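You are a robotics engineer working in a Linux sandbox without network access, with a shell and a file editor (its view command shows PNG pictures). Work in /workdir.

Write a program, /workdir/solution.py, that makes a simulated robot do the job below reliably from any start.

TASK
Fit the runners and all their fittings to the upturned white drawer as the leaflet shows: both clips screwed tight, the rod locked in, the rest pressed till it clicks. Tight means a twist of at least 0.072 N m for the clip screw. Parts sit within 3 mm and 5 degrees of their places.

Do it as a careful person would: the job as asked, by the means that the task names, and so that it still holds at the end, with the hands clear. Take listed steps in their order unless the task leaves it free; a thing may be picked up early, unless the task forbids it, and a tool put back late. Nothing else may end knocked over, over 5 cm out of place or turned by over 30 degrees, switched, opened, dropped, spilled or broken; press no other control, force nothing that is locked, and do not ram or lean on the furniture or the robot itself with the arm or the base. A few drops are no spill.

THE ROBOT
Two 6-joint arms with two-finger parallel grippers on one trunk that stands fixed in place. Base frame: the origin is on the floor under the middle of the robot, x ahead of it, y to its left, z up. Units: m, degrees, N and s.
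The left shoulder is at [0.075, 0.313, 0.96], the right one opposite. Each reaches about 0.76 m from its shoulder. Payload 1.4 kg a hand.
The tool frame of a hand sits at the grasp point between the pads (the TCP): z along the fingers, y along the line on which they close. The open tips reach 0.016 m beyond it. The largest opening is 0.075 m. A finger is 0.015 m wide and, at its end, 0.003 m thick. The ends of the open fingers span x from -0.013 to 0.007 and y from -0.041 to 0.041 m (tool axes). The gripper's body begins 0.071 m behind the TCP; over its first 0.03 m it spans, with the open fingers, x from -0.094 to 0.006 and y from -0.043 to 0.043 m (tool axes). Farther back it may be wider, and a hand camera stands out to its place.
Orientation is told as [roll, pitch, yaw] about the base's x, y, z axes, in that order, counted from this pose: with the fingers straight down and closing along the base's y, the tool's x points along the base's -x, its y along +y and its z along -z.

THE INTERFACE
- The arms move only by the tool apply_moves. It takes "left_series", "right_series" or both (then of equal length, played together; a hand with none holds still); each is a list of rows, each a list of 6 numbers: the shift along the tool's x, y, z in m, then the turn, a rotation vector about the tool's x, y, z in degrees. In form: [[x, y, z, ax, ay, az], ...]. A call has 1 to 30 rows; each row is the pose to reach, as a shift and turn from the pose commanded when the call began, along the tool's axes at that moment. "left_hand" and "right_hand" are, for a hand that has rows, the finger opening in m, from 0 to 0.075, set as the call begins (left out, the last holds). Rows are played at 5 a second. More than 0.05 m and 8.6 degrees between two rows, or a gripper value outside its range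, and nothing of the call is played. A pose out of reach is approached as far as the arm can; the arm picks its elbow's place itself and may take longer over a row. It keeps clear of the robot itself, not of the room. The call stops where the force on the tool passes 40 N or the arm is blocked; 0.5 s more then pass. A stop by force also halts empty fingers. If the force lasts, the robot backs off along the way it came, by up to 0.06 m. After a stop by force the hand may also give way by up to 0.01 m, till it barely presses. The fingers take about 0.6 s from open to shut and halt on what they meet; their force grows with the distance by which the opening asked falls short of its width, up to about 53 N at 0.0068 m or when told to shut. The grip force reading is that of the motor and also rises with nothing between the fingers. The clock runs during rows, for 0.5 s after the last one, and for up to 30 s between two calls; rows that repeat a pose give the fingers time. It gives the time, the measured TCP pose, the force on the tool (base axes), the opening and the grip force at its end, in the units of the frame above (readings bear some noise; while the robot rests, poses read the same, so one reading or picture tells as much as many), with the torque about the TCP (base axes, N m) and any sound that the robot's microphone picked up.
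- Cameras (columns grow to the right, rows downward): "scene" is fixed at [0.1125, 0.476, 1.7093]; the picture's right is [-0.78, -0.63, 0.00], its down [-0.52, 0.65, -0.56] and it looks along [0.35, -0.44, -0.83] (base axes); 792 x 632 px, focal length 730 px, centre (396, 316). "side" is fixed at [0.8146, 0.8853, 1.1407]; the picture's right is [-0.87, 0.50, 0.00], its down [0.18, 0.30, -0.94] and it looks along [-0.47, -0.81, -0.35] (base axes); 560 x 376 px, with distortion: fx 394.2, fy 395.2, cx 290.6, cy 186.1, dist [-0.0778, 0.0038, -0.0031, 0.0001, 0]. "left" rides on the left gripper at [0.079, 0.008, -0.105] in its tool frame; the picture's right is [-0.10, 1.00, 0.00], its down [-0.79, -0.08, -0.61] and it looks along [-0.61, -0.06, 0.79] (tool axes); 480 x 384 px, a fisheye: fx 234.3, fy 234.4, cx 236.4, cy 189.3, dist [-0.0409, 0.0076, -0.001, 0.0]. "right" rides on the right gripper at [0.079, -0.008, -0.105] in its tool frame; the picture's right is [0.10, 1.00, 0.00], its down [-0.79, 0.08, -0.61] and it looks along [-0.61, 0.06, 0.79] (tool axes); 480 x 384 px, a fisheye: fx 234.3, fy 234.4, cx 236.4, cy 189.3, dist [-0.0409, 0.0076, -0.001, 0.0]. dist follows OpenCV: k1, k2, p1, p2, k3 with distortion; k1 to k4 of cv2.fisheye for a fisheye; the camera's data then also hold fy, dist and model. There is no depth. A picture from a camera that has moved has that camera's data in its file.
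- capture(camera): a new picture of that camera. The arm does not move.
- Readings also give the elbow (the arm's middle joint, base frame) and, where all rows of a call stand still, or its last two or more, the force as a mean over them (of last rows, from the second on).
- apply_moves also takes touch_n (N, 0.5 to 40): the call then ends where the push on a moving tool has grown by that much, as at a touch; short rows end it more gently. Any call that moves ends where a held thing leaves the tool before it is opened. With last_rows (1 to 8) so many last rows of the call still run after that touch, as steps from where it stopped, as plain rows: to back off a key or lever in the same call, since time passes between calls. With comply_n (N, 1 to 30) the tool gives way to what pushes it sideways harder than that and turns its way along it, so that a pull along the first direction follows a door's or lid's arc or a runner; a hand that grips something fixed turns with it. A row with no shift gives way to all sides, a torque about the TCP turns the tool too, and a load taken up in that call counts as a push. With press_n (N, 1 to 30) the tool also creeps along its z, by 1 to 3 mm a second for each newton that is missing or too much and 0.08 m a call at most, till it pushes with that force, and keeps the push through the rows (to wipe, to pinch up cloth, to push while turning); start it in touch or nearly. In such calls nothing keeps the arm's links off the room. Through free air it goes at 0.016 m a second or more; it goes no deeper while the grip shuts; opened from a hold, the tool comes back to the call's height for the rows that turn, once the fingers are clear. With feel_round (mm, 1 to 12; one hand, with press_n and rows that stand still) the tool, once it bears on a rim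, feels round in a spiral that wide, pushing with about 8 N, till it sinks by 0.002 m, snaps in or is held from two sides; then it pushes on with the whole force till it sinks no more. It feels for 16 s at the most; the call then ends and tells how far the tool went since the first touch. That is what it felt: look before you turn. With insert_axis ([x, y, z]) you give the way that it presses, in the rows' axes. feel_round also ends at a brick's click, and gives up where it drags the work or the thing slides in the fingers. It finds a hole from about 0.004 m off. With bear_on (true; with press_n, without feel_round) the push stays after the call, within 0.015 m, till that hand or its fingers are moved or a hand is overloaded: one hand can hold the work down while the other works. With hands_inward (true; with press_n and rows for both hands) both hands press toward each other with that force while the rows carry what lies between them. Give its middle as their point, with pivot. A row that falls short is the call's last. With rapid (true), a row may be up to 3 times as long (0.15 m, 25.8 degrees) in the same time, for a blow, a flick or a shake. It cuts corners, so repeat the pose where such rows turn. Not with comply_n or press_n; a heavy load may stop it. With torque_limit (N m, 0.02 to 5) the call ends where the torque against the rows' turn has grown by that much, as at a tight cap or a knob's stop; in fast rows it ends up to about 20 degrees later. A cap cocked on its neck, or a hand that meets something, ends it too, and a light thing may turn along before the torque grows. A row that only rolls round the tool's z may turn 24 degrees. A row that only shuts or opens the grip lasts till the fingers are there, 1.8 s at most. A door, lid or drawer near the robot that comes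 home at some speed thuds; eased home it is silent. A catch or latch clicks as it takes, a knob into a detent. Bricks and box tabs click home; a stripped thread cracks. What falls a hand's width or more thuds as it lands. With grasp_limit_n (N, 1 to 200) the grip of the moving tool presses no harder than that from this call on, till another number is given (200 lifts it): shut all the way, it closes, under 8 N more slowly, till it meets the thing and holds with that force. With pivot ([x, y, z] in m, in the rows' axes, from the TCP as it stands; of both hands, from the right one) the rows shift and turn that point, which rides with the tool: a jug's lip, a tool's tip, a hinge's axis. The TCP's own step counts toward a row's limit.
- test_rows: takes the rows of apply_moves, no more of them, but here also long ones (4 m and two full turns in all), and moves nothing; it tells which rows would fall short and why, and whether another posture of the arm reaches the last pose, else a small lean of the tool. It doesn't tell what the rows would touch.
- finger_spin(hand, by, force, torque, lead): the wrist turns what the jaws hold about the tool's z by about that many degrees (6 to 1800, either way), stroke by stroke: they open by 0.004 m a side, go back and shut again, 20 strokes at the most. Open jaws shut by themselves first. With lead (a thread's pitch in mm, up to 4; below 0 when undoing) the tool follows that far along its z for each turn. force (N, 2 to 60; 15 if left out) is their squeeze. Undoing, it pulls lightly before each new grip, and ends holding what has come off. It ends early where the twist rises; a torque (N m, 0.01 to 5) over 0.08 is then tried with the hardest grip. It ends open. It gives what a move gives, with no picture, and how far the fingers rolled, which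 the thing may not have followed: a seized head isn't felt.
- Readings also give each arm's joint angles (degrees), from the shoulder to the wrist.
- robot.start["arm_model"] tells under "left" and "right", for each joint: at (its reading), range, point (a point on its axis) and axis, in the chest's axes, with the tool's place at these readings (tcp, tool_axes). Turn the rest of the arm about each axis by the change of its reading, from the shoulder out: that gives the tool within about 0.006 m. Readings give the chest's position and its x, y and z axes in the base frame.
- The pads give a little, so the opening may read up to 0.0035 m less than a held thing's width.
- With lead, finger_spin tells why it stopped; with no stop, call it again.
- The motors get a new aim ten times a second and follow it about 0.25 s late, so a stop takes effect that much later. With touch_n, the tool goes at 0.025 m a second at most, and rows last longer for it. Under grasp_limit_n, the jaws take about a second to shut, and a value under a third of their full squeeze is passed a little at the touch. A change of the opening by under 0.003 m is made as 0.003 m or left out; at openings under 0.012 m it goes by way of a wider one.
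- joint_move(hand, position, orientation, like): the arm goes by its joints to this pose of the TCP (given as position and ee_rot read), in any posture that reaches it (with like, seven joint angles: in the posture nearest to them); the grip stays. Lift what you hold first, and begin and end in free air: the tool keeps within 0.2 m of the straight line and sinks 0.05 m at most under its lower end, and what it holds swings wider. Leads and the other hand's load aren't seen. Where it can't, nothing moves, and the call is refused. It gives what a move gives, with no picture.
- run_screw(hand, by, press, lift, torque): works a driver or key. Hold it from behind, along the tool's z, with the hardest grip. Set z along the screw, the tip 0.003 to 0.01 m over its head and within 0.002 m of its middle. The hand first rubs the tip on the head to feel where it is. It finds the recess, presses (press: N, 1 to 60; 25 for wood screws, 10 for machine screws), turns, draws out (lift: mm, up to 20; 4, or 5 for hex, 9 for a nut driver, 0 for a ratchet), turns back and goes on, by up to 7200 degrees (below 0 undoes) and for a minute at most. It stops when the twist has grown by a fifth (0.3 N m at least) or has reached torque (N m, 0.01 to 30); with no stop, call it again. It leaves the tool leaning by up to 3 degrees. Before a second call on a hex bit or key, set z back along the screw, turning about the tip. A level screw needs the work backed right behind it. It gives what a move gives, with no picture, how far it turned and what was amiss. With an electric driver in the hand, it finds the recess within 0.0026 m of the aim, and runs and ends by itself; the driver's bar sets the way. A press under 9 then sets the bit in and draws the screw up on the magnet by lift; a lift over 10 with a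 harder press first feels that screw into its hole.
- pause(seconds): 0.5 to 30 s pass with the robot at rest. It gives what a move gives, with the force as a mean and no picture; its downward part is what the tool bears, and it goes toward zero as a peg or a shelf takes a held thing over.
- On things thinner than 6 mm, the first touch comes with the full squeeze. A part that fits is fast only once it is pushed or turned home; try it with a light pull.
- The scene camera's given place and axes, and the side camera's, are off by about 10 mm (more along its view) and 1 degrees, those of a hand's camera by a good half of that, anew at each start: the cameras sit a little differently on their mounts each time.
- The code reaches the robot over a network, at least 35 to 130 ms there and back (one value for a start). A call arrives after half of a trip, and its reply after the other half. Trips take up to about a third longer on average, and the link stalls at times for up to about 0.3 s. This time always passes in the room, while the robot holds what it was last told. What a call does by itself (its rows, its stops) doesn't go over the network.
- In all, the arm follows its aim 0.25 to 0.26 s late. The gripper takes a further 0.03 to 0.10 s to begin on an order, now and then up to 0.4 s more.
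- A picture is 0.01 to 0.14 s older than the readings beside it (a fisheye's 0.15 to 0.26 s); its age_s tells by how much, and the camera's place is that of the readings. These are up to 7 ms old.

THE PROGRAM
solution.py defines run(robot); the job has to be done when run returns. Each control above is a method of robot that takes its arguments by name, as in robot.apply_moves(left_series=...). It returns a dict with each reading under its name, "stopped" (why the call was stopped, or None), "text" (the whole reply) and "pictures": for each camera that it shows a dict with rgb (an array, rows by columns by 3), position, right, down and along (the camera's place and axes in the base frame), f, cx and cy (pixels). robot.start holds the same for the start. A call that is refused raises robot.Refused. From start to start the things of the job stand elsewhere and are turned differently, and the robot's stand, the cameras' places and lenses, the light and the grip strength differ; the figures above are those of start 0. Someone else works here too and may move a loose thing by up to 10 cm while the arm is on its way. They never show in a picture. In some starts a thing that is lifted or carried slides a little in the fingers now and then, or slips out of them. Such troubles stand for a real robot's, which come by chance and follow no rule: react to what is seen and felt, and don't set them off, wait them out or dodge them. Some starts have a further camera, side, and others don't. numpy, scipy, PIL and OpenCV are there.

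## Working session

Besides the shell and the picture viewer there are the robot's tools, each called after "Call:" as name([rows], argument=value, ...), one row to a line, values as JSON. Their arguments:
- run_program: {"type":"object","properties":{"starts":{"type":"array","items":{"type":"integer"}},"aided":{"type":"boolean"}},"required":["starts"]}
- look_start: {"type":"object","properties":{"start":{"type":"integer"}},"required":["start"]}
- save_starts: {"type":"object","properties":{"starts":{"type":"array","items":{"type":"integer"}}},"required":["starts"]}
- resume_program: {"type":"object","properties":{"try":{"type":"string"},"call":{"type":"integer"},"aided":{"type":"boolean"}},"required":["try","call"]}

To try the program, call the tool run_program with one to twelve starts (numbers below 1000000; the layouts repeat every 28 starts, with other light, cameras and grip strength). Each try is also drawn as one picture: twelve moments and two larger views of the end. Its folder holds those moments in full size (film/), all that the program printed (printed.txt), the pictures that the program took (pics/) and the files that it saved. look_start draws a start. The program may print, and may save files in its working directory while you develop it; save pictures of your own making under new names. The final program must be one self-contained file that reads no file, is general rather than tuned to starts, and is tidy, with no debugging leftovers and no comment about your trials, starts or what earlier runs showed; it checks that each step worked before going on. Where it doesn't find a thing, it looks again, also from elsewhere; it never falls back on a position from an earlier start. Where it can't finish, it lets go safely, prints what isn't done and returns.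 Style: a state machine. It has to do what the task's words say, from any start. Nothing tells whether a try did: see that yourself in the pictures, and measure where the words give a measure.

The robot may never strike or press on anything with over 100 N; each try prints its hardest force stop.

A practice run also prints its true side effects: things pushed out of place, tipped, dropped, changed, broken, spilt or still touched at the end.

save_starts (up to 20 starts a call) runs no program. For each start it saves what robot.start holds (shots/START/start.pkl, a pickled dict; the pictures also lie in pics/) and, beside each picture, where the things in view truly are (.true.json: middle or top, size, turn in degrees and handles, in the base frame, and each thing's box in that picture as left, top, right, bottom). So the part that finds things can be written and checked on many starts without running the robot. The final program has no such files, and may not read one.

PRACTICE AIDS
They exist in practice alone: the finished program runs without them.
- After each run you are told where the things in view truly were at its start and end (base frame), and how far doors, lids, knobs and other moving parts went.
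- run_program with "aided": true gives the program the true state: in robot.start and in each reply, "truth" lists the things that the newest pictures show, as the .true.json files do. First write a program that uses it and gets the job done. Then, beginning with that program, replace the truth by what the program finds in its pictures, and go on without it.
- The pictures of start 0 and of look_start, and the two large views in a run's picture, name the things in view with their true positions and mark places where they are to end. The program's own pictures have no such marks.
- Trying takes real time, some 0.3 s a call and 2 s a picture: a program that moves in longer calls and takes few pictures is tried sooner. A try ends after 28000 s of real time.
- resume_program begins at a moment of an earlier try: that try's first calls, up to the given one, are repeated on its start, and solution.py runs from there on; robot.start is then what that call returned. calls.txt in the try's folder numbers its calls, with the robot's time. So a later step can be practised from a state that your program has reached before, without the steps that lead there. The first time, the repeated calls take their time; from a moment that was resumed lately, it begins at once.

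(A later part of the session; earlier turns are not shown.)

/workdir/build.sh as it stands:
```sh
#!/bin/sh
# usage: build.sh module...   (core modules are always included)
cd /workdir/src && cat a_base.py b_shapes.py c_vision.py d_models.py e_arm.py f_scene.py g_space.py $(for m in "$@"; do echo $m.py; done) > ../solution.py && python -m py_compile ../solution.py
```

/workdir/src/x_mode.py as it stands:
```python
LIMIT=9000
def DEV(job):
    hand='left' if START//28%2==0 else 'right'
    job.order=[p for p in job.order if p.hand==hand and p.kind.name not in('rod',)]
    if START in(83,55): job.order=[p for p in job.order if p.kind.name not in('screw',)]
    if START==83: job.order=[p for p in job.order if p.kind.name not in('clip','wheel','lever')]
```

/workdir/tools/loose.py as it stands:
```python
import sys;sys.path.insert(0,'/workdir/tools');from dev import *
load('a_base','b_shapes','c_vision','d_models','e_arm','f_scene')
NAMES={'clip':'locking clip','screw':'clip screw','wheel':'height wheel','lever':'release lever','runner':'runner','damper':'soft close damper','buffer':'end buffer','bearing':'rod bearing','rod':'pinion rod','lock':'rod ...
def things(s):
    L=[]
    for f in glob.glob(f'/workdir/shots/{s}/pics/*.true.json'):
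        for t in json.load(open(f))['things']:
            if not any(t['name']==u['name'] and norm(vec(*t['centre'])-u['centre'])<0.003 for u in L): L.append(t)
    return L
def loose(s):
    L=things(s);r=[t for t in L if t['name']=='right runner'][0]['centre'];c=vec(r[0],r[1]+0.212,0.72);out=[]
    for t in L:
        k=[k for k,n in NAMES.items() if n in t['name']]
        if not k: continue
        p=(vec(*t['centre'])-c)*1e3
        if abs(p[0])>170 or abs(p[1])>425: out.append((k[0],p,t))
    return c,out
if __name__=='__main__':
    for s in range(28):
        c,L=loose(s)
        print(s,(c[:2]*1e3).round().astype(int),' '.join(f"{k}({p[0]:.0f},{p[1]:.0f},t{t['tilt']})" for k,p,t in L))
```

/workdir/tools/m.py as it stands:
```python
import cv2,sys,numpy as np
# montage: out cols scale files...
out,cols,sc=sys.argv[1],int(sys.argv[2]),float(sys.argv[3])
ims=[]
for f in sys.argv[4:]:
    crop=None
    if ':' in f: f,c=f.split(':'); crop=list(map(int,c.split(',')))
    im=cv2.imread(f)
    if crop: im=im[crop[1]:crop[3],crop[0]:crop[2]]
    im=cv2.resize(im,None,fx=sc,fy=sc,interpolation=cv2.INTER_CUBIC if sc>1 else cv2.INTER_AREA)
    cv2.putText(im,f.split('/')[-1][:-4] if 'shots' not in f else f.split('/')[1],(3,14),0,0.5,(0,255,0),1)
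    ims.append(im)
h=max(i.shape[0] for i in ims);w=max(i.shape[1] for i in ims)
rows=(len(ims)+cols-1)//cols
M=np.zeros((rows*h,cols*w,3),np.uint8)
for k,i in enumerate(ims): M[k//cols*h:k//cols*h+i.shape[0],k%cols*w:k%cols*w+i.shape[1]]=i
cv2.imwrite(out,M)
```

```bash
cd /workdir && cat src/g_space.py src/i_find.py
```

```text
# ---------------------------------------------------------------- free space

MARGINS = (0.5, 1.5, 2.5, 4, 6, 9, 13, 18)
HEADROOM = (0.3, 0.7, 1.0, 1.2, 4, 8, 12, 17)
BALLS = (21, 35, 47)
CORNER, CELLS = vec(-0.48, -0.68), (940, 1360)
TRAVEL = 5


def hand_points():
    """Points on a hand's skin in mm, with the finger that carries each and how much extra room it wants."""
    rows = []
    profile = np.array(FINGER)[::-1]
    for z in (TIP / MM, 8, 5, 2, -1, -4, -8, -13, -18, -24, -30, -37, -45, -53, -62, -71):
        near, far, a, b, c, d = (np.interp(z, profile[:, 0], profile[:, k]) for k in range(1, 7))
        zone = int(z < -6) + int(z < -32)
        for s in np.linspace(0, 1, 2 + int((near - far) / (7, 10, 20)[zone])):
            skin = [c + s * (d - c)] + [a + s * (b - a)] * (s in (0, 1))
            rows += [[near + s * (far - near), side * y, z, side, zone] for y in skin for side in (1, -1)]
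    rows += [[x, y, z, 0, 2] for x in (-94, -69, -44, -19, 6) for y in (-43, 0, 43) for z in (-71, -86, -101) if y or x in (-94, 6)]
    rows += [[-88, 0, -115, 0, 2], [10, 0, -114, 0, 3], [35, 0, -114, 0, 3], [58, 0, -114, 0, 3]]
    return np.array(sorted(rows, key=lambda row: row[4]), np.float32)


SKIN = hand_points()
TIP_SKIN = int((SKIN[:, 4] == 0).sum())


def skin_at(R, p, opening, rows=SKIN):
    points = (rows[:, :3] * MM) @ R.transpose(0, 2, 1).astype(np.float32) + p[:, None].astype(np.float32)
    return points + rows[:, 3:4] * (R[:, :, 1] * (np.asarray(opening) / 2).reshape(-1, 1)).astype(np.float32)[:, None]


def paint_heights(heights, bodies):
    for body in bodies:
        for s in body.shape.solids:
            if s.flat:
                continue
            V = apply(body.T, s.V)
            low = np.clip(np.floor((V[:, :2].min(0) - CORNER) / MM), 0, CELLS).astype(int)
            high = np.clip(np.ceil((V[:, :2].max(0) - CORNER) / MM), 0, CELLS).astype(int)
            x, y = (CORNER[k] + (np.arange(low[k], high[k]) + 0.5) * MM for k in (0, 1))
            top, bottom = np.full((len(x), len(y)), 1.0), np.full((len(x), len(y)), -1.0)
            for n, d in zip(s.N @ body.T[:3, :3].T, s.D):
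                level = -(d - n @ body.T[:3, 3] + n[0] * x[:, None] + n[1] * y) / (n[2] if abs(n[2]) > 1e-5 else 1e-5)
                top, bottom = (np.minimum(top, level), bottom) if n[2] > -1e-5 else (top, np.maximum(bottom, level))
            window = heights[low[0]:high[0], low[1]:high[1]]
            np.maximum(window, np.where(top >= bottom, top * 1e4, -1000).astype(np.int16), out=window)
    return heights


def ground_heights():
    """The table with the leaflets behind the board and the room's sides, in tenths of a mm."""
    x, y = np.meshgrid(*[CORNER[k] / MM + np.arange(CELLS[k]) + 0.5 for k in (0, 1)], indexing='ij')
    heights = np.where(x > -196, 0.0, -100.0)
    behind = x - np.where(y > -5, 285, 232)
    heights = np.where(behind > 0, np.minimum(1.74 * behind, 270), heights)
    heights[(y > 640) & (x > -196)] = 100
    heights[y < -645] = 600
    return (heights * 10).astype(np.int16)


def disk(radius):
    s = np.arange(-int(radius + 0.5), int(radius + 0.5) + 1)
    return (np.hypot(s[:, None], s) <= radius + 0.5).astype(np.uint8)


class Space:
    """Height maps of what stands on the table, grown by several margins."""

    def __init__(self, ground, bodies):
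        self.heights = grown = paint_heights(ground.copy(), bodies)
        self.fine = np.empty((len(MARGINS), *CELLS), np.int16)
        reached = 0
        for k, (margin, headroom) in enumerate(zip(MARGINS, HEADROOM)):
            grown, reached = cv2.dilate(grown, disk(int(margin + 0.5) - reached)), int(margin + 0.5)
            self.fine[k] = grown + int(10 * headroom)
        small = cv2.dilate(self.heights, np.ones((4, 4), np.uint8), anchor=(0, 0))[::4, ::4]
        self.coarse = np.array([np.max([cv2.dilate(small, disk(s * r / 4)) + int(10 * r * math.sqrt(1 - max(s - 0.2, 0) ** 2))
                                        for s in (0.3, 0.55, 0.8, 1.0)], 0) for r in BALLS])

    @staticmethod
    def cells(points, size=1):
        i, j = (np.clip(((points[..., k] - CORNER[k]) * (1000 / size)).astype(np.int32), 0, CELLS[k] // size - 1) for k in (0, 1))
        return i * (CELLS[1] // size) + j

    def height(self, points, level=None):
        return (self.heights if level is None else self.fine[level]).ravel()[self.cells(np.asarray(points))] * 1e-4

    def levels(self, points, zones, most):
        """For each set of points, how many of the margins it keeps: 0 means that it strikes something."""
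        cells, z = self.cells(points) + zones * self.heights.size, points[..., 2] * 1e4
        kept, alive = np.zeros(len(points), int), np.arange(len(points))
        for level in range(most):
            at = np.minimum(cells[alive] + level * self.heights.size, cells[alive] % self.heights.size + self.fine[1:].size)
            alive = alive[(z[alive] > self.fine.ravel()[at]).all(1)]
            kept[alive] += 1
        return kept

    def clearance(self, hand, R, p, q, opening, most=4, spare=0.0):
        """The number of margins that the hand keeps at each of these poses."""
        opening = np.broadcast_to(opening, len(p))
        centres, sizes = balls_at(hand, R, p, q), np.array([0, 1, 1, 2, 2, 2])
        over = centres[..., 2] - self.coarse.ravel()[self.cells(centres, 4) + sizes * self.coarse[0].size] * 1e-4
        kept = np.where(over.min(1) > spare, most, 0)
        for rows in (SKIN[:TIP_SKIN], SKIN[TIP_SKIN:]):
            alive = np.flatnonzero(kept)
            for i in np.array_split(alive, 1 + len(alive) // 2000):
                kept[i] = np.minimum(kept[i], self.levels(skin_at(R[i], p[i], opening[i], rows), rows[:, 4].astype(np.int32), most))
        return kept

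    def sight(self, eyes, point):
        """Whether the point can be seen from each of these places."""
        s = np.r_[np.arange(0.004, 0.04, 0.004), np.arange(0.04, 0.2, 0.01)]
        ways = (eyes - point) / np.linalg.norm(eyes - point, axis=1, keepdims=True)
        line = point + ways[:, None] * s[:, None]
        return (line[..., 2] > self.height(line)).all(1)


def stack(poses):
    poses = np.asarray(poses)
    return poses[:, :3, :3], poses[:, :3, 3]


def route(arm, space, goal, load=None):
    """Joint angles to pass on the way to the joint angles goal, clear of everything; load is points in the tool frame."""
    hand, start = arm.hand, arm.q

    def raised(q, height, back):
        T = forward(hand, q)
        inward = unit((shoulder(hand) - T[:3, 3]) * vec(1, 1, 0))
        return np.clip(solve(hand, shifted(T, height * EZ + back * inward)), FLOOR + 0.06, HIGH - 0.06)

    def kept(stops):
        path = np.vstack([np.linspace(a, b, 2 + int(np.abs(b - a).max() / 0.03)) for a, b in zip(stops, stops[1:])])
        R, p = arm.calibration.true_many(path)
        levels = space.clearance(hand, R, p, path, arm.opening, TRAVEL + 1, 0.006)
        if load is not None:
            levels = np.minimum(levels, space.levels(load @ R.transpose(0, 2, 1) + p[:, None], 0, TRAVEL + 1))
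        ends = [np.linalg.norm(p - p[k], axis=1) + 0.15 * np.abs(path - path[k]).max(1) for k in (0, -1)]
        wanted = np.minimum(np.minimum(levels[0] + ends[0] // 0.02, levels[-1] + ends[1] // 0.02), TRAVEL + 1)
        room = room_of(hand, path)
        cramped = np.maximum(min(room[0], room[-1], 2.0) - 0.5 - room, 0).sum()
        overboard = 0 if load is None else np.maximum(min(p[0, 0], p[-1, 0], -0.15) - 0.012 - p[:, 0], 0).sum() / 0.05
        return float(np.sum(np.maximum(wanted - levels, 0) ** 2 * (1 + 3 * (levels < 2))) + cramped + overboard)

    plans = [[start, goal]]
    low = [forward(hand, q)[2, 3] - TABLE_HEIGHT for q in (start, goal)]
    for top in (0.06, 0.1, 0.14, 0.18, 0.22, 0.27):
        for back in (0.0, 0.05, -0.06, -0.12):
            lifts = [[raised(q, h, back * (h > 0.03)) for h in sorted({min(top - z, 0.03), top - z}) if h > 0]
                     for q, z in zip((start, goal), low)]
            plans.append([start] + lifts[0] + lifts[1][::-1] + [goal])
    for top in (0.2, 0.27):
        lifts = [raised(q, max(top - z, 0), 0) for q, z in zip((start, goal), low)]
        plans.append([start, lifts[0], arm.rest, lifts[1], goal])
    faults = []
    for plan in plans:
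        faults.append(kept(plan))
        if faults[-1] == 0:
            break
    return plans[int(np.argmin(faults))][1:], min(faults)


def attitudes(leans, step):
    """Tool orientations: every lean in every direction, with every roll."""
    turns = [turn(EZ, a) @ turn(EY, -lean) @ turn(EZ, roll - a) @ DOWN for lean in leans
             for a in np.arange(0, 360, 360 / max(1, round(360 * math.sin(math.radians(lean)) / step)))
             for roll in np.arange(-180, 180, step)]
    return np.array(turns)


VIEW_ATTITUDES = attitudes((0, 15, 30, 45, 60), 20)
VIEW_RAYS = np.array([[0, -0.15, 1], [0, -0.5, 1], [0.45, -0.25, 1], [-0.45, -0.25, 1], [0, 0.1, 1]])


def viewpoint(arm, space, point, distance, others=(), steep=1.0):
    """Joint angles from which the hand's camera sees the point well, and from another side than the others did."""
    rays = VIEW_RAYS / np.linalg.norm(VIEW_RAYS, axis=1, keepdims=True)
    spots = np.vstack([apply(arm.mount, rays * distance * s) for s in (1, 1.25, 1.6, 2.1)])
    R = np.repeat(VIEW_ATTITUDES, len(spots), 0)
    p = point - (VIEW_ATTITUDES @ spots.T).transpose(0, 2, 1).reshape(-1, 3)
    q, room = arm.calibration.joints_many(R, p)
    eyes = p + R @ arm.mount[:3, 3]
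    far = np.linalg.norm(eyes - point, axis=1)
    ways = (eyes - point) / far[:, None]
    cost = 3 * np.log(far / distance) + steep * 3 * (1 - ways[:, 2]) + 0.5 * np.abs(q - arm.q).max(1) \
        + np.tile([0, 0.2, 0.3, 0.3, 0.3], len(p) // len(rays))
    for eye in others:
        cost += 4 * np.exp(-(np.degrees(np.arccos(np.clip(ways @ unit(eye - point), -1, 1))) / 32) ** 2)
    order = np.flatnonzero(room > 4)
    order = order[np.argsort(cost[order])][:1500]
    if not len(order):
        return None
    free = space.clearance(arm.hand, R[order], p[order], q[order], WIDEST, TRAVEL + 2, 0.012) > TRAVEL + 1
    hidden = sum(~space.sight(eyes[order], point + d * EZ) for d in (0.0, 0.006, 0.014))
    total = cost[order] + hidden + 100 * ~free
    return q[order[total.argmin()]] if total.min() < 50 else None


# ---------------------------------------------------------------- finding parts

WOOD, NEUTRAL, RED, ORANGE, BLUE = range(5)
WOODEN = ('table', 'board', 'block', 'walnut', 'pit')
FAMILY = np.array([WOOD if name in WOODEN else {'red': RED, 'orange': ORANGE, 'blue': BLUE}.get(name, NEUTRAL) for name in PAINTS])
TINTS = {'board': (0, 0, 0), 'table': (-0.2, -0.26, -0.26), 'white': (0.17, 0.3, 0.54)}
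LIGHTNESS = {'black': -1.05, 'steel': -0.2, 'grey': -0.25, 'ivory': 0.1}


def main_paint(part):
    return part.shape.solids[0].paint


def colours_of(view, bodies):
    """Each pixel's colour family and lightness, judged against the wood and the drawer in the same picture."""
    if view.colours is None:
        logs = np.log(cv2.GaussianBlur(view.rgb, (0, 0), 0.7) + 3)
        y, x = np.mgrid[4:view.height:8, 4:view.width:8].reshape(2, -1)
        rays = view.rays(np.c_[x, y])
        depth, _, _, paint, _ = cast(view.T[:3, 3], rays, bodies)
        paint[~view.inside(np.c_[x, y]) | ~on_table(view.T[:3, 3] + rays * np.minimum(depth, 9)[:, None])] = 0
        known = [logs[y, x][paint == PAINT[name]] - tint for name, tint in TINTS.items()]
        known = np.vstack(known) if sum(map(len, known)) > 10 else np.log(COLOURS[[PAINT['board']]])
        logs -= np.median(known - known[:, 1:2], 0) + np.median(known[:, 1])
        red, blue = logs[..., 0] - logs[..., 1], logs[..., 2] - logs[..., 1]
        cool, light = blue - red, logs[..., 1]
        rules = [(red > 0.26) & (blue < -0.55 * red) & (cool < np.interp(light, (-1.8, -0.8), (-1.3, -0.55))), (red > 0.5), cool > 0.75,
                 cool > np.interp(light, (-1.9, -1.5, -1.15, -0.5), (-0.25, -0.12, 0.02, 0.16))]
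        view.colours = np.select(rules, [ORANGE, RED, BLUE, NEUTRAL], WOOD).astype(np.uint8), light
    return view.colours


def on_table(points):
    """Whether points lie where nothing but the table and the job's things is to be seen."""
    x, y = points[:, 0], points[:, 1]
    behind = np.where(y > 0, 0.283, 0.235) + 0.2 * (np.abs(y) > 0.54)
    return (points[:, 2] > -0.001) & (x > -0.1945) & (x < behind) & (y > -0.6) & (y < 0.58)


class Patch:
    """The pixels of a view round a place: what is known to lie there, and where something else shows."""

    def __init__(self, view, scene, part=None, centre=None, radius=None):
        bodies = scene.landmarks(part) + scene.surroundings(part) + view.riders()
        family, light = colours_of(view, bodies)
        self.view, self.eye = view, view.T[:3, 3]
        low, high = vec(0, 0), vec(view.width, view.height)
        if centre is not None:
            middle, reach = view.project(centre)[0], 1.15 * view.focal[0] * radius / max(norm(centre - self.eye), 0.05) + 3
            low, high = np.clip(middle - reach, low, high - 4), np.clip(middle + reach, low + 4, high)
        window = np.s_[int(low[1]):int(high[1]), int(low[0]):int(high[0])]
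        y, x = np.mgrid[window]
        self.size, self.pixels = x.shape, np.c_[x.ravel(), y.ravel()].astype(float)
        self.rays = view.rays(self.pixels)
        self.depth, _, _, paint, normal = cast(self.eye, self.rays, bodies)
        self.behind = self.eye + self.rays * np.minimum(self.depth, 9)[:, None]
        fair = view.inside(self.pixels) & on_table(self.behind) & self._shrunk(self.depth > 0.095, 4)
        wood = self._shrunk(fair & (FAMILY[paint] == WOOD) & (paint > 0))
        white = self._shrunk(fair & (paint == PAINT['white']) & (normal[:, 2] > 0.9))
        self.light, shows = light[window].ravel(), family[window].ravel()
        dark = self.light < (np.median(self.light[white]) if white.any() else 0) - 0.45
        self.plain = wood | white
        self.shows = np.where(wood | white & ((shows != NEUTRAL) | dark), shows, WOOD)
        self.shows[white & (shows == WOOD) & dark] = NEUTRAL
        self.family = shows

    def _shrunk(self, mask, by=2):
        return cv2.erode(mask.reshape(self.size).astype(np.uint8), disk(by)).ravel() > 0

    def blobs(self, family):
        """The connected areas of one colour family, as lists of pixel numbers."""
        mask = cv2.morphologyEx((self.shows == family).reshape(self.size).astype(np.uint8), cv2.MORPH_OPEN, disk(0.9))
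        count, labels = cv2.connectedComponents(cv2.dilate(mask, disk(1.4)))
        labels = (labels * mask).ravel()
        at = np.flatnonzero(labels)
        return [at[labels[at] == k] for k in range(1, count)]

    def drawn(self, body):
        """The pixels in which the body would show, and the colour family of each."""
        depth, _, _, paint, _ = cast(self.eye, self.rays, [body])
        return depth < self.depth + 0.001, FAMILY[paint]

    def cover(self, body):
        """How many of the body's pixels lie before a plain background, and how many of those have its colours."""
        drawn, family = self.drawn(body)
        drawn &= self.plain
        return vec(drawn.sum(), (self.shows == family)[drawn].sum())


class Spot:
    """A place where a picture shows something that isn't accounted for."""

    def __init__(self, patch, pixels, family):
        behind = patch.behind[pixels]
        ray = unit(patch.rays[pixels].mean(0))
        self.ground = float(np.percentile(behind[:, 2], 30))
        far = (self.ground + 0.007 - patch.eye[2]) / min(ray[2], -0.05)
        self.place, self.family, self.far = patch.eye + far * ray, family, far
        self.area = len(pixels) * (far / patch.view.focal[0]) ** 2
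        self.light = float(np.median(patch.light[pixels]))
        self.girth = math.sqrt(np.linalg.eigvalsh(np.cov(patch.pixels[pixels].T))[0] + 0.1) * 4 * far / patch.view.focal[0]

    def unlike(self, part):
        """How badly the spot's size and shade suit the part."""
        paint = main_paint(part)
        if FAMILY[paint] != self.family:
            return math.inf
        size = math.log(self.area / (0.22 * ConvexHull(part.hull).area))
        shade = self.light - LIGHTNESS.get(list(PAINTS)[paint], self.light)
        return (size / (1.1 if size < 0 else 0.5)) ** 2 + (shade / 0.55) ** 2 + self.far / 0.25


def spots_in(view, scene, part=None):
    patch = Patch(view, scene, part)
    spots = [Spot(patch, pixels, family) for family in (NEUTRAL, RED, ORANGE, BLUE) for pixels in patch.blobs(family) if len(pixels) > 14]
    return [s for s in spots if s.area > 25 * MM * MM and s.girth > 0.0045 and s.far < 0.42]


def even_turns(step):
    """Downward directions spread evenly over the sphere."""
    n = int(41253 / step ** 2)
    z, a = 1 - (2 * np.arange(n) + 1) / n, np.arange(n) * math.pi * (3 - math.sqrt(5))
    return np.c_[np.sqrt(1 - z * z) * np.cos(a), np.sqrt(1 - z * z) * np.sin(a), z]


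def orientations(part):
    """Orientations to try for a loose part, with a mark on those in which it lies flat."""
    if part.axis is None:
        downs = even_turns(13)
    else:
        downs = np.array([turn(EY, a) @ part.axis for a in range(0, 181, 6)])
    yaws = lambda step: np.array([turn(EZ, a) for a in range(0, 360, step)])
    flat = np.vstack([yaws(4) @ facing(down) for down, _ in part.rests])
    others = np.vstack([yaws(12) @ facing(down) for down in downs])
    return np.vstack([flat, others]), np.arange(len(flat) + len(others)) < len(flat)


class Sighting:
    """The pose of a part near a place, from its outline and edges in some views."""

    def __init__(self, part, views, scene, space, place):
        self.part, self.views, self.space = part, views, space
        self.fixed = scene.landmarks(part) + scene.surroundings(part)
        self.patches = [Patch(v, scene, part, place, 1.5 * part.shape.radius + 0.012) for v in views]
        self.masks = [self._mask(patch, place) for patch in self.patches]
        self.score, self.lead, self.T = 0.0, 0.0, None
        if max(mask.sum() for mask in self.masks) < 20:
            return
        self.ranked = sorted((self.polished(T, flat) for T, flat in self._guesses()), key=lambda found: -found[0])
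        self.score, self.T = self.ranked[0][:2]
        self.lead = self.score - max([s for s, T, *_ in self.ranked if part.apart(T, self.T) > 0.004], default=0.0)

    def _mask(self, patch, place):
        mask, way = np.zeros(len(patch.pixels), bool), unit(place - patch.eye)
        blobs = patch.blobs(FAMILY[main_paint(self.part)])
        misses = [np.linalg.norm(patch.rays[b] - way, axis=1).min() * norm(place - patch.eye) for b in blobs]
        near = [(len(b) / (1 + (miss / 0.006) ** 2), i) for i, (b, miss) in enumerate(zip(blobs, misses)) if miss < 0.02]
        if near:
            first = blobs[max(near)[1]]
            for b in blobs:
                spread = np.linalg.norm(patch.rays[b] - patch.rays[first].mean(0), axis=1).max() * norm(place - patch.eye)
                mask[b] = b is first or (spread < self.part.shape.radius and len(b) > 8)
        return mask

    def _tangents(self):
        """Planes through the cameras that touch the outline, and whether the part surely ends there."""
        normals, offsets, sure, grounds = [], [], [], []
        for patch, mask in zip(self.patches, self.masks):
            if mask.sum() < 20:
                continue
            px, ground = patch.pixels[mask], np.percentile(patch.behind[mask, 2], 20)
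            hidden = (~patch.plain | (patch.behind[:, 2] > ground + 0.003)) & ~mask
            hidden = cv2.dilate(hidden.reshape(patch.size).astype(np.uint8), disk(2)).ravel()[mask] > 0
            grounds.append(ground)
            for a in np.arange(16) * math.pi / 8:
                u = vec(math.cos(a), math.sin(a))
                i = (px @ u).argmax()
                edge = px[i] + 0.5 * u
                rays = patch.view.rays(np.array([edge, edge + vec(-u[1], u[0])]))
                normals.append(unit(np.cross(rays[1], rays[0])))
                offsets.append(normals[-1] @ patch.eye)
                sure.append(not hidden[i])
        return np.array(normals), np.array(offsets), np.array(sure), min(grounds)

    def _guesses(self):
        part, family = self.part, FAMILY[main_paint(self.part)]
        N, D, sure, ground = self._tangents()
        V = np.vstack([s.V for s in part.shape.solids if FAMILY[s.paint] == family])
        V = V[ConvexHull(V).vertices].astype(np.float32)
        R, flat = orientations(part)
        reach = np.vstack([((N @ some).astype(np.float32) @ V.T).max(2) for some in np.array_split(R, 1 + len(R) // 500)])
        A, b = np.vstack([N, EZ]), np.c_[D - reach, ground - (R[:, 2] @ part.hull.T).min(1)]
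        weight = np.r_[np.where(sure, 1, 0.02), 6.0]
        p = b * weight @ A @ np.linalg.inv(A.T @ (A * weight[:, None]))
        miss = (p @ A.T - b) / MM
        miss[:, :-1] = np.where(sure, miss[:, :-1], np.minimum(miss[:, :-1], 0))
        cost = np.log1p((miss / 0.8) ** 2).mean(1)
        corners = part.hull[::1 + len(part.hull) // 24] @ R.transpose(0, 2, 1) + p[:, None]
        cost += 0.5 * (corners[..., 2] < self.space.height(corners) - 0.003).mean(1)
        guesses = []
        for wanted, count in ((flat, 5), (~flat, 11)):
            for i in np.flatnonzero(wanted)[np.argsort(cost[wanted])][:400]:
                T = pose(R[i], p[i])
                if len(guesses) < count and all(angle(part.nearest(T, G)[:3, :3].T @ G[:3, :3]) > 22 for G, _ in guesses):
                    guesses.append((T, flat[i]))
        return guesses

    def polished(self, T, flat):
        """A guess moved on to the pictures' edges, with its score."""
        part = self.part
        prior = stiffness((0.0015, 0.0015, 0.0004), (1.5, 1.5, 8)) if flat else stiffness((0.0015, 0.0015, 0.001), 8)
        body = part.body(T)
        fit = Fit(self.views, [body], self.fixed, body.centre(), prior, None, (4, 2.5, 1.5), 150)
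        T = fit.M @ T
        both = either = 0
        for patch, mask in zip(self.patches, self.masks):
            drawn, family = patch.drawn(part.body(T))
            drawn &= patch.plain
            both += (drawn & (patch.shows == family)).sum()
            either += (drawn | mask).sum()
        overlap = both / max(either, 1)
        corners = apply(T, part.hull)
        lowest = (corners[:, 2] - self.space.height(corners)).min()
        leans = self.space.height(corners, 2).max() > corners[:, 2].min() + 0.005
        unlikely = 0.0 if flat else 0.02 if leans else 0.08
        return 0.6 * overlap + 0.4 * fit.score - unlikely - 0.02 * min(max(abs(lowest) / MM - 1.5, 0), 2), T, overlap, fit.score, flat
```

```bash
cd /workdir && cat src/c_vision.py tools/dev.py
```

```text
# ---------------------------------------------------------------- pictures and edge fitting

class View:
    """A picture with its lens and the camera's pose T; own holds the bodies that ride with the camera."""

    def __init__(self, picture):
        self.rgb = np.asarray(picture['rgb'], np.float32)
        self.height, self.width = self.rgb.shape[:2]
        self.focal = vec(picture['f'], picture.get('fy', picture['f']))
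        self.middle = vec(picture['cx'], picture['cy'])
        self.model = picture.get('model', 'pinhole')
        self.dist = np.asarray(picture.get('dist', np.zeros(5)), float)
        axes = np.array([picture[k] for k in ('right', 'down', 'along')], float).T
        self.T = pose(Rotation.from_matrix(axes).as_matrix(), picture['position'])
        self.own, self.others, self.colours = [], [], None
        self.gain = np.ones(3, np.float32)
        self._slopes = {}

    def slopes(self, sigma):
        if sigma not in self._slopes:
            soft = cv2.GaussianBlur(self.rgb, (0, 0), sigma)
            self._slopes[sigma] = [cv2.Scharr(soft, -1, dx, 1 - dx, scale=1 / 32) for dx in (1, 0)]
        return self._slopes[sigma]

    def _bent(self, a):
        k, a2 = self.dist, a * a
        return a * (1 + a2 * (k[0] + a2 * (k[1] + a2 * (k[2] + a2 * k[3]))))

    def _distort(self, u):
        k1, k2, p1, p2, k3 = self.dist
        x, y = u[:, 0], u[:, 1]
        r2 = np.minimum(x * x + y * y, 2.0)
        s = 1 + r2 * (k1 + r2 * (k2 + r2 * k3))
        return np.c_[x * s + 2 * p1 * x * y + p2 * (r2 + 2 * x * x), y * s + p1 * (r2 + 2 * y * y) + 2 * p2 * x * y]

    def project(self, points):
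        c = (np.atleast_2d(points) - self.T[:3, 3]) @ self.T[:3, :3]
        if self.model == 'fisheye':
            r = np.maximum(np.hypot(c[:, 0], c[:, 1]), 1e-9)
            u = c[:, :2] * (self._bent(np.minimum(np.arctan2(r, c[:, 2]), 1.8)) / r)[:, None]
        else:
            u = self._distort(c[:, :2] / np.maximum(c[:, 2:], 1e-4))
        return u * self.focal + self.middle

    def rays(self, pixels):
        u = (np.atleast_2d(pixels) - self.middle) / self.focal
        if self.model == 'fisheye':
            r = np.maximum(np.hypot(u[:, 0], u[:, 1]), 1e-9)
            a = r.copy()
            for _ in range(6):
                a += r - self._bent(a)
            c = np.c_[u * (np.sin(a) / r)[:, None], np.cos(a)]
        else:
            v = u.copy()
            for _ in range(6):
                v += u - self._distort(v)
            c = np.c_[v, np.ones(len(v))]
            c /= np.linalg.norm(c, axis=1, keepdims=True)
        return c @ self.T[:3, :3].T

    def inside(self, pixels, margin=3):
        x, y = pixels[:, 0], pixels[:, 1]
        ok = (x > margin) & (y > margin) & (x < self.width - 1 - margin) & (y < self.height - 1 - margin)
        if self.model == 'fisheye':
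            ok &= np.hypot(x - self.middle[0], y - self.middle[1]) < 1.05 * self.focal[0] - margin
        return ok

    def riders(self):
        return [b.moved(self.T) for b in self.own] + self.others

    def sample(self, image, pixels, how=cv2.INTER_LINEAR):
        p = np.asarray(pixels, np.float32)
        return cv2.remap(image, p[..., 0], p[..., 1], how, borderMode=cv2.BORDER_REPLICATE)


def shade(paint, normal):
    """The colour that a face of this paint and facing is expected to show."""
    return COLOURS[paint] * (0.68 + 0.32 * normal[:, 2:3]).astype(np.float32)


class Edges:
    """The edge points of the moving bodies that a view should show, with the colours on both sides."""

    def __init__(self, view, moving, fixed, most=900):
        eye = view.T[:3, 3]
        points, tangents, ids = [], [], []
        for b, body in enumerate(moving):
            s, R = body.shape, body.T[:3, :3]
            to_eye = (eye - body.T[:3, 3]) @ R - s.points
            f1, f2 = (to_eye * s.n1).sum(1) > 0, (to_eye * s.n2).sum(1) > 0
            keep = np.flatnonzero((f1 != f2) | (f1 & s.crease))
            points.append(apply(body.T, s.points[keep]))
            tangents.append(s.tangents[keep] @ R.T)
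            ids.append(np.c_[np.full(len(keep), b), s.owner[keep], keep])
        P, tangent, ids = np.vstack(points), np.vstack(tangents), np.vstack(ids)
        px, dist = view.project(P), np.linalg.norm(P - eye, axis=1)
        along = view.project(P + 1e-4 * tangent) - px
        length = np.linalg.norm(along, axis=1)
        keep = np.flatnonzero(view.inside(px) & (length > 0.2e-4 * view.focal[0] / dist))
        cell = np.c_[px[keep] // 2, np.arctan2(along[keep, 1], along[keep, 0]) % math.pi // 0.8, dist[keep] // 0.004]
        keep = keep[np.unique(cell @ [1, 1e3, 1e6, 1e7], return_index=True)[1]]
        if len(keep) > 2 * most:
            keep = np.random.default_rng(0).choice(keep, 2 * most, replace=False)
        P, tangent, ids, px, dist = P[keep], tangent[keep], ids[keep], px[keep], dist[keep]
        normal = np.c_[-along[keep, 1], along[keep, 0]] / length[keep, None]
        offsets = vec(-0.35, 0.35, -2.2, 2.2)
        rays = view.rays((px[None] + offsets[:, None, None] * normal[None]).reshape(-1, 2))
        met = cast(eye, rays, list(moving) + list(fixed))
        depth, which, part, paint = (m.reshape(4, -1) for m in met[:4])
        facing = met[4].reshape(4, -1, 3)
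        slack = 0.0003 + 2.0 * dist / view.focal[0]
        mine = (which[:2] == ids[:, 0]) & (part[:2] == ids[:, 1]) & (np.abs(depth[:2] - dist) < slack)
        seen = mine.any(0) & (depth[:2] > dist - slack).all(0)
        dull = (paint == PAINT['hand']) | (paint == PAINT['black'])
        alike = lambda i, j: (paint[i] == paint[j]) & ((facing[i] * facing[j]).sum(1) > 0.8) | dull[i] & dull[j]
        keep = np.flatnonzero(seen & ~alike(2, 3) & ~(alike(0, 1) & (alike(0, 2) | alike(1, 3))))
        self.view, self.P, self.tangent, self.ids = view, P[keep], tangent[keep], ids[keep]
        self.paints = paint[2:, keep]
        self.colours = [shade(paint[i, keep], facing[i, keep]) * view.gain for i in (2, 3)]
        step = self.colours[1] - self.colours[0]
        size = np.linalg.norm(step, axis=1)
        self.signed = (size > 0.22 * np.linalg.norm(self.colours[0] + self.colours[1], axis=1) / 2) \
            & ((self.paints > 0).all(0) | (self.paints == PAINT['hand']).any(0))
        self.step = np.where(self.signed[:, None], step / np.maximum(size, 1e-6)[:, None], 0.577).astype(np.float32)
        self.crease = self.paints[0] == self.paints[1]
        self.clean = ((paint[0] == paint[2]) & (paint[1] == paint[3]))[keep]
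        self.weight = np.where(self.clean, 1.0, 0.3) * np.where(self.crease, 0.5, 1.0)

    def __len__(self):
        return len(self.P)

    def place(self, M):
        P = apply(M, self.P)
        px = self.view.project(P)
        along = self.view.project(P + 1e-4 * self.tangent @ M[:3, :3].T) - px
        along /= np.maximum(np.linalg.norm(along, axis=1, keepdims=True), 1e-9)
        return P, px, np.c_[-along[:, 1], along[:, 0]]

    def response(self, pixels, normal, sigma):
        """How strongly the picture shows each expected edge at these pixels (points by places)."""
        gx, gy = (self.view.sample(g, pixels) for g in self.view.slopes(sigma))
        n = normal.astype(np.float32)[:, None, None, :]
        across, along = gx * n[..., 0] + gy * n[..., 1], gy * n[..., 0] - gx * n[..., 1]
        size = np.sqrt((across * across).sum(2))
        signed = (across * self.step[:, None]).sum(2)
        value = np.where(self.signed[:, None], size * np.clip(2.5 * signed / (size + 1e-6) + 0.25, 0, 1), size)
        return value, np.maximum(value - np.sqrt((along * along).sum(2)), 0)

    def search(self, M, reach):
        """The nearest convincing edge across each point: its pixel, normal and weight."""
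        _, px, normal = self.place(M)
        s = np.arange(-math.ceil(reach) - 1, math.ceil(reach) + 1.1, 0.5)
        value, pure = self.response(px[:, None] + s[None, :, None] * normal[:, None], normal, 0.7)
        mid = value[:, 2:-2]
        peak = (mid >= value[:, 1:-3]) & (mid > value[:, 3:-1])
        merit = pure[:, 2:-2] ** 2 / (pure[:, 2:-2] ** 2 + (4.0 * self.view.gain.mean()) ** 2)
        rank = peak * merit * (1 + 0.02 * np.minimum(mid, 25)) * np.exp(-0.5 * (s[2:-2] / (0.7 * reach)) ** 2)
        best, i = rank.argmax(1), np.arange(len(px))
        a, b, c = value[i, best], value[i, best + 2], value[i, best + 4]
        offset = s[best + 2] + np.clip(0.5 * (a - c) / np.minimum(a - 2 * b + c, -1e-6), -0.5, 0.5)
        found = px + offset[:, None] * normal
        return found, normal, merit[i, best] * peak[i, best] * self.view.inside(found, 2)

    def linear(self, M, found, normal, centre):
        """Misses in pixels, and their change with a shift and a turn about centre."""
        P = apply(M, self.P)
        px = self.view.project(P)
        G = np.stack([((self.view.project(P + 1e-5 * e) - px) * normal).sum(1) for e in np.eye(3)], 1) / 1e-5
        return ((found - px) * normal).sum(1), np.hstack([G, np.cross(P - centre, G)])


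def nudge(x, centre):
    R = exp3(x[3:])
    return pose(R, centre + x[:3] - R @ centre)


def offset_of(M, centre):
    return np.r_[apply(M, centre) - centre, log3(M[:3, :3])]


def stiffness(shift, degrees, R=np.eye(3)):
    """A prior's information matrix from its spreads along and about the axes of R."""
    spread = np.r_[np.broadcast_to(shift, 3), np.radians(np.broadcast_to(degrees, 3))]
    B = np.kron(np.eye(2), R)
    return B @ np.diag(spread ** -2.0) @ B.T


class Fit:
    """The rigid motion M that lays the moving bodies' edges on those of the pictures."""

    def __init__(self, views, moving, fixed, centre, prior, start=None, reaches=(6, 4, 2.5, 1.5), most=900):
        M = np.eye(4) if start is None else start
        self.M, self.score, self.count, self.covariance = M, 0.0, 0, np.linalg.inv(prior)
        sets, basis = [], None
        for reach in reaches:
            if basis is None or self._drift(sets, M @ inv(basis)) > 1.0:
                now, basis = [b.moved(M) for b in moving], M
                sets = [e for e in (Edges(v, now, fixed + v.riders(), most) for v in views) if len(e) > 3]
            if not sets:
                return
            found = [e.search(M @ inv(basis), reach) for e in sets]
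            for width in (0.5 * reach, 0.3 * reach, 0.25 * reach):
                H, g = prior.copy(), -prior @ offset_of(M, centre)
                pivot, misses = apply(M, centre), []
                for e, (px, normal, merit) in zip(sets, found):
                    miss, J = e.linear(M @ inv(basis), px, normal, pivot)
                    w = merit * e.weight / (1 + (miss / max(width, 0.5)) ** 2) ** 2
                    w = w / (0.35 ** 2 * (2 + len(e) / 40))
                    H += J.T @ (J * w[:, None])
                    g += J.T @ (w * miss)
                    misses.append(miss)
                M = nudge(np.linalg.solve(H, g), pivot) @ M
        self.M, self.sets, self.covariance = M, sets, np.linalg.inv(H)
        self.agree = [f[2] * np.exp(-0.5 * (miss / 0.7) ** 2) for f, miss in zip(found, misses)]
        self.count = sum(len(e) for e in sets)
        self.score = float(sum(a @ e.weight for a, e in zip(self.agree, sets)) / sum(e.weight.sum() for e in sets))

    @staticmethod
    def _drift(sets, M):
        return max(np.abs(e.view.project(apply(M, e.P)) - e.view.project(e.P)).max() for e in sets)


def best_swings(view, moving, fixed, reach, rolls=(0,), keep=1):
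    """Turns of the bodies about the camera that best lay their edges on the picture's, found by trying."""
    edges = Edges(view, moving, fixed + view.riders(), 250)
    if len(edges) < 8:
        return [np.eye(4)]
    s = np.arange(-reach, reach + 0.1, 2.0) / view.focal[0]
    grid = np.array([[a, b, math.radians(r)] for r in rolls for a in s for b in s])
    _, px, normal = edges.place(np.eye(4))
    eye, axes = view.T[:3, 3], view.T[:3, :3]
    flow = np.stack([(edges.place(nudge(np.r_[0, 0, 0, 0.01 * axes[:, k]], eye))[1] - px) / 0.01 for k in range(3)], 1)
    pure = edges.response(px[:, None] + grid @ flow, normal, 1.4)[1]
    total = edges.weight @ (pure ** 2 / (pure ** 2 + (4.0 * view.gain.mean()) ** 2))
    swings = []
    for _ in range(keep):
        best = grid[total.argmax()]
        swings.append(nudge(np.r_[0, 0, 0, axes @ best], eye))
        total[np.abs(grid - best)[:, :2].max(1) < 5 / view.focal[0]] = -1
    return swings

import sys,json,glob,pickle,os,time
def load(*names):
    src=''.join(open(f'/workdir/src/{n}.py').read() for n in names)
    open('/tmp/_all.py','w').write(src)
    g=sys._getframe(1).f_globals
    exec(compile(src,'/tmp/_all.py','exec'),g)
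import cv2,numpy as np
np.set_printoptions(precision=4,suppress=True,linewidth=160)
def pic(f):
    p=json.load(open(f[:-4]+'.json')); p['rgb']=cv2.imread(f)[:,:,::-1].copy(); return p
def draw(view,sets,sc=2,agree=None,crop=None,gamma=0.7):
    im=(np.clip(view.rgb/np.percentile(view.rgb,99),0,1)**gamma*255).astype(np.uint8)[:,:,::-1]
    x0,y0=0,0
    if crop is not None:
        x0,y0,S=int(crop[0]-crop[2]//2),int(crop[1]-crop[2]//2),crop[2]
        im=cv2.copyMakeBorder(im,400,400,400,400,0)[y0+400:y0+400+S,x0+400:x0+400+S]
    im=cv2.resize(im,None,fx=sc,fy=sc,interpolation=cv2.INTER_CUBIC)
    for k,px in enumerate(sets):
        for i,p in enumerate(px):
            a=1 if agree is None else agree[k][i]
            q=((p-[x0,y0]+0.5)*sc-0.5)*16
            if abs(q).max()<1e6: cv2.circle(im,(int(q[0]),int(q[1])),12,(0,255,0) if a>0.4 else (255,0,255),-1,cv2.LINE_AA,4)
    return im
def grid(ims,cols,out='/workdir/v/a.png'):
    h=max(i.shape[0] for i in ims);w=max(i.shape[1] for i in ims)
    M=np.zeros(((len(ims)+cols-1)//cols*h,cols*w,3),np.uint8)
    for k,i in enumerate(ims): M[k//cols*h:k//cols*h+i.shape[0],k%cols*w:k%cols*w+i.shape[1]]=i
    cv2.imwrite(out,M)
def truth(s):
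    return json.load(open(f'/workdir/shots/{s}/pics/000_scene.true.json'))['things']
def centre(s):
    t={x['name']:x['centre'] for x in truth(s%28)}
    r=t['right runner']
    return np.array([r[0],r[1]+0.212,0.72])
def views_of(folder):
    """Views saved by a survey, rebuilt."""
    g=sys._getframe(1).f_globals;out=[];G={h:g['Gripper'](h) for h in('left','right')}
    for d in pickle.load(open(folder+'/views.pkl','rb')):
        v=g['View'](dict(rgb=d['rgb'],f=d['focal'][0],fy=d['focal'][1],cx=d['middle'][0],cy=d['middle'][1],dist=d['dist'],model=d['model'],right=[1,0,0],down=[0,1,0],along=[0,0,1],position=[0,0,0]))
        v.T=d['T'];v.own=[g['Body'](b.shape,T) for b,T in zip(G[d['hand']].bodies(0.07),d['own'])];v.tag=d['tag'];v.hand=d['hand'];v.score=d['score'];v.placed=v.score>0.42;out.append(v)
    return out
```

```bash
cd /workdir && sed -i 's/^LIMIT=9000/LIMIT=700/' src/x_mode.py && sh build.sh i_find h_grasp j_job x_dev x_run x_mode && python tools/loose.py 2>/dev/null | head -40
```

```text
0 [503  55] lever(197,185,t90) buffer(188,348,t91) bearing(198,95,t90) buffer(193,-338,t91)
1 [503 -65] lever(189,196,t90) wheel(50,446,t90) buffer(-187,274,t91) lever(184,-308,t90) buffer(187,-152,t91)
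2 [453 -15] lever(-23,452,t90) buffer(-107,447,t91) bearing(76,451,t90) lock(198,344,t0) wheel(8,-453,t90) buffer(186,-95,t91)
3 [ 503 -115] clip(181,160,t36) wheel(-67,439,t38) buffer(189,337,t91) bearing(67,442,t113) buffer(-89,-445,t180) damper(189,-389,t90)
4 [ 353 -115] buffer(65,444,t91) bearing(191,232,t90) buffer(-146,-445,t145)
5 [453  35] wheel(216,375,t180) buffer(-79,444,t91) damper(192,298,t90) wheel(-184,-367,t42) buffer(187,-383,t91)
6 [503 -15] buffer(-136,441,t91) bearing(-190,409,t90) wheel(188,-174,t0) buffer(207,-308,t91)
7 [553 -65] wheel(-185,402,t38) bearing(195,182,t90) buffer(-186,-264,t91)
8 [553 -15] wheel(-50,442,t38) buffer(26,444,t50) lock(192,259,t25) wheel(-185,-362,t38) buffer(-129,-443,t91)
9 [353  35] lever(197,256,t167) wheel(-165,440,t38) buffer(185,290,t91) wheel(-75,-438,t60) buffer(-53,-447,t91)
10 [453 -65] lock(43,444,t8) wheel(-188,-144,t90) buffer(-65,-445,t91)
11 [453  85] wheel(204,358,t180) buffer(-190,201,t91) bearing(-106,442,t113) lock(183,211,t51) buffer(192,-377,t180)
12 [ 503 -115] wheel(-183,246,t48) buffer(-184,435,t91) lock(189,276,t43) wheel(-145,-443,t0) buffer(-187,-362,t91)
13 [503 -65] damper(189,73,t90) bearing(-13,442,t113) lock(195,333,t0) lever(-78,-446,t90)
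14 [353  85] screw(-185,330,t82) lever(189,285,t90) wheel(-183,383,t53) buffer(-47,461,t91) buffer(186,-278,t91)
15 [353 -15] wheel(-75,446,t90) runner(208,367,t90) buffer(21,-442,t91)
16 [ 403 -115] wheel(-143,443,t90) buffer(32,457,t91) wheel(216,-275,t180) buffer(-193,-359,t91)
17 [ 453 -115] buffer(-165,446,t180) lever(189,-281,t167) wheel(199,-181,t90) buffer(-187,-360,t91)
18 [503  35] wheel(-158,472,t180) buffer(189,389,t91) damper(191,306,t90) lever(196,-367,t90) wheel(10,-439,t46)
19 [453  85] buffer(-25,443,t91) bearing(-66,450,t90) lock(190,363,t0) buffer(24,-443,t91)
20 [353 -15] clip(181,-305,t34) screw(39,486,t82) lever(-39,448,t90) buffer(61,448,t91) bearing(193,192,t90)
21 [553 -65] wheel(-157,438,t59) buffer(186,193,t91) bearing(-19,449,t90) lever(-137,-440,t90) wheel(-184,-385,t90)
22 [403 -65] wheel(35,445,t90) buffer(-187,322,t91) bearing(194,66,t90) wheel(-185,-267,t38) buffer(-187,-307,t91)
23 [503  35] lever(192,327,t90) buffer(-30,444,t91) wheel(185,-243,t38) buffer(-188,-115,t91)
24 [503  35] buffer(-75,458,t91) bearing(61,455,t90) lever(-191,-352,t90) buffer(-187,-386,t145) damper(193,-243,t90)
25 [453  35] buffer(-78,441,t91) bearing(86,452,t90) wheel(-184,-332,t44)
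26 [503  35] wheel(-89,438,t47) buffer(193,312,t91) bearing(45,449,t90) wheel(-183,-371,t48) buffer(206,-279,t91)
27 [403  35] bearing(-163,445,t90) lever(-16,-441,t90) wheel(190,-220,t90) buffer(-190,-257,t91)
```

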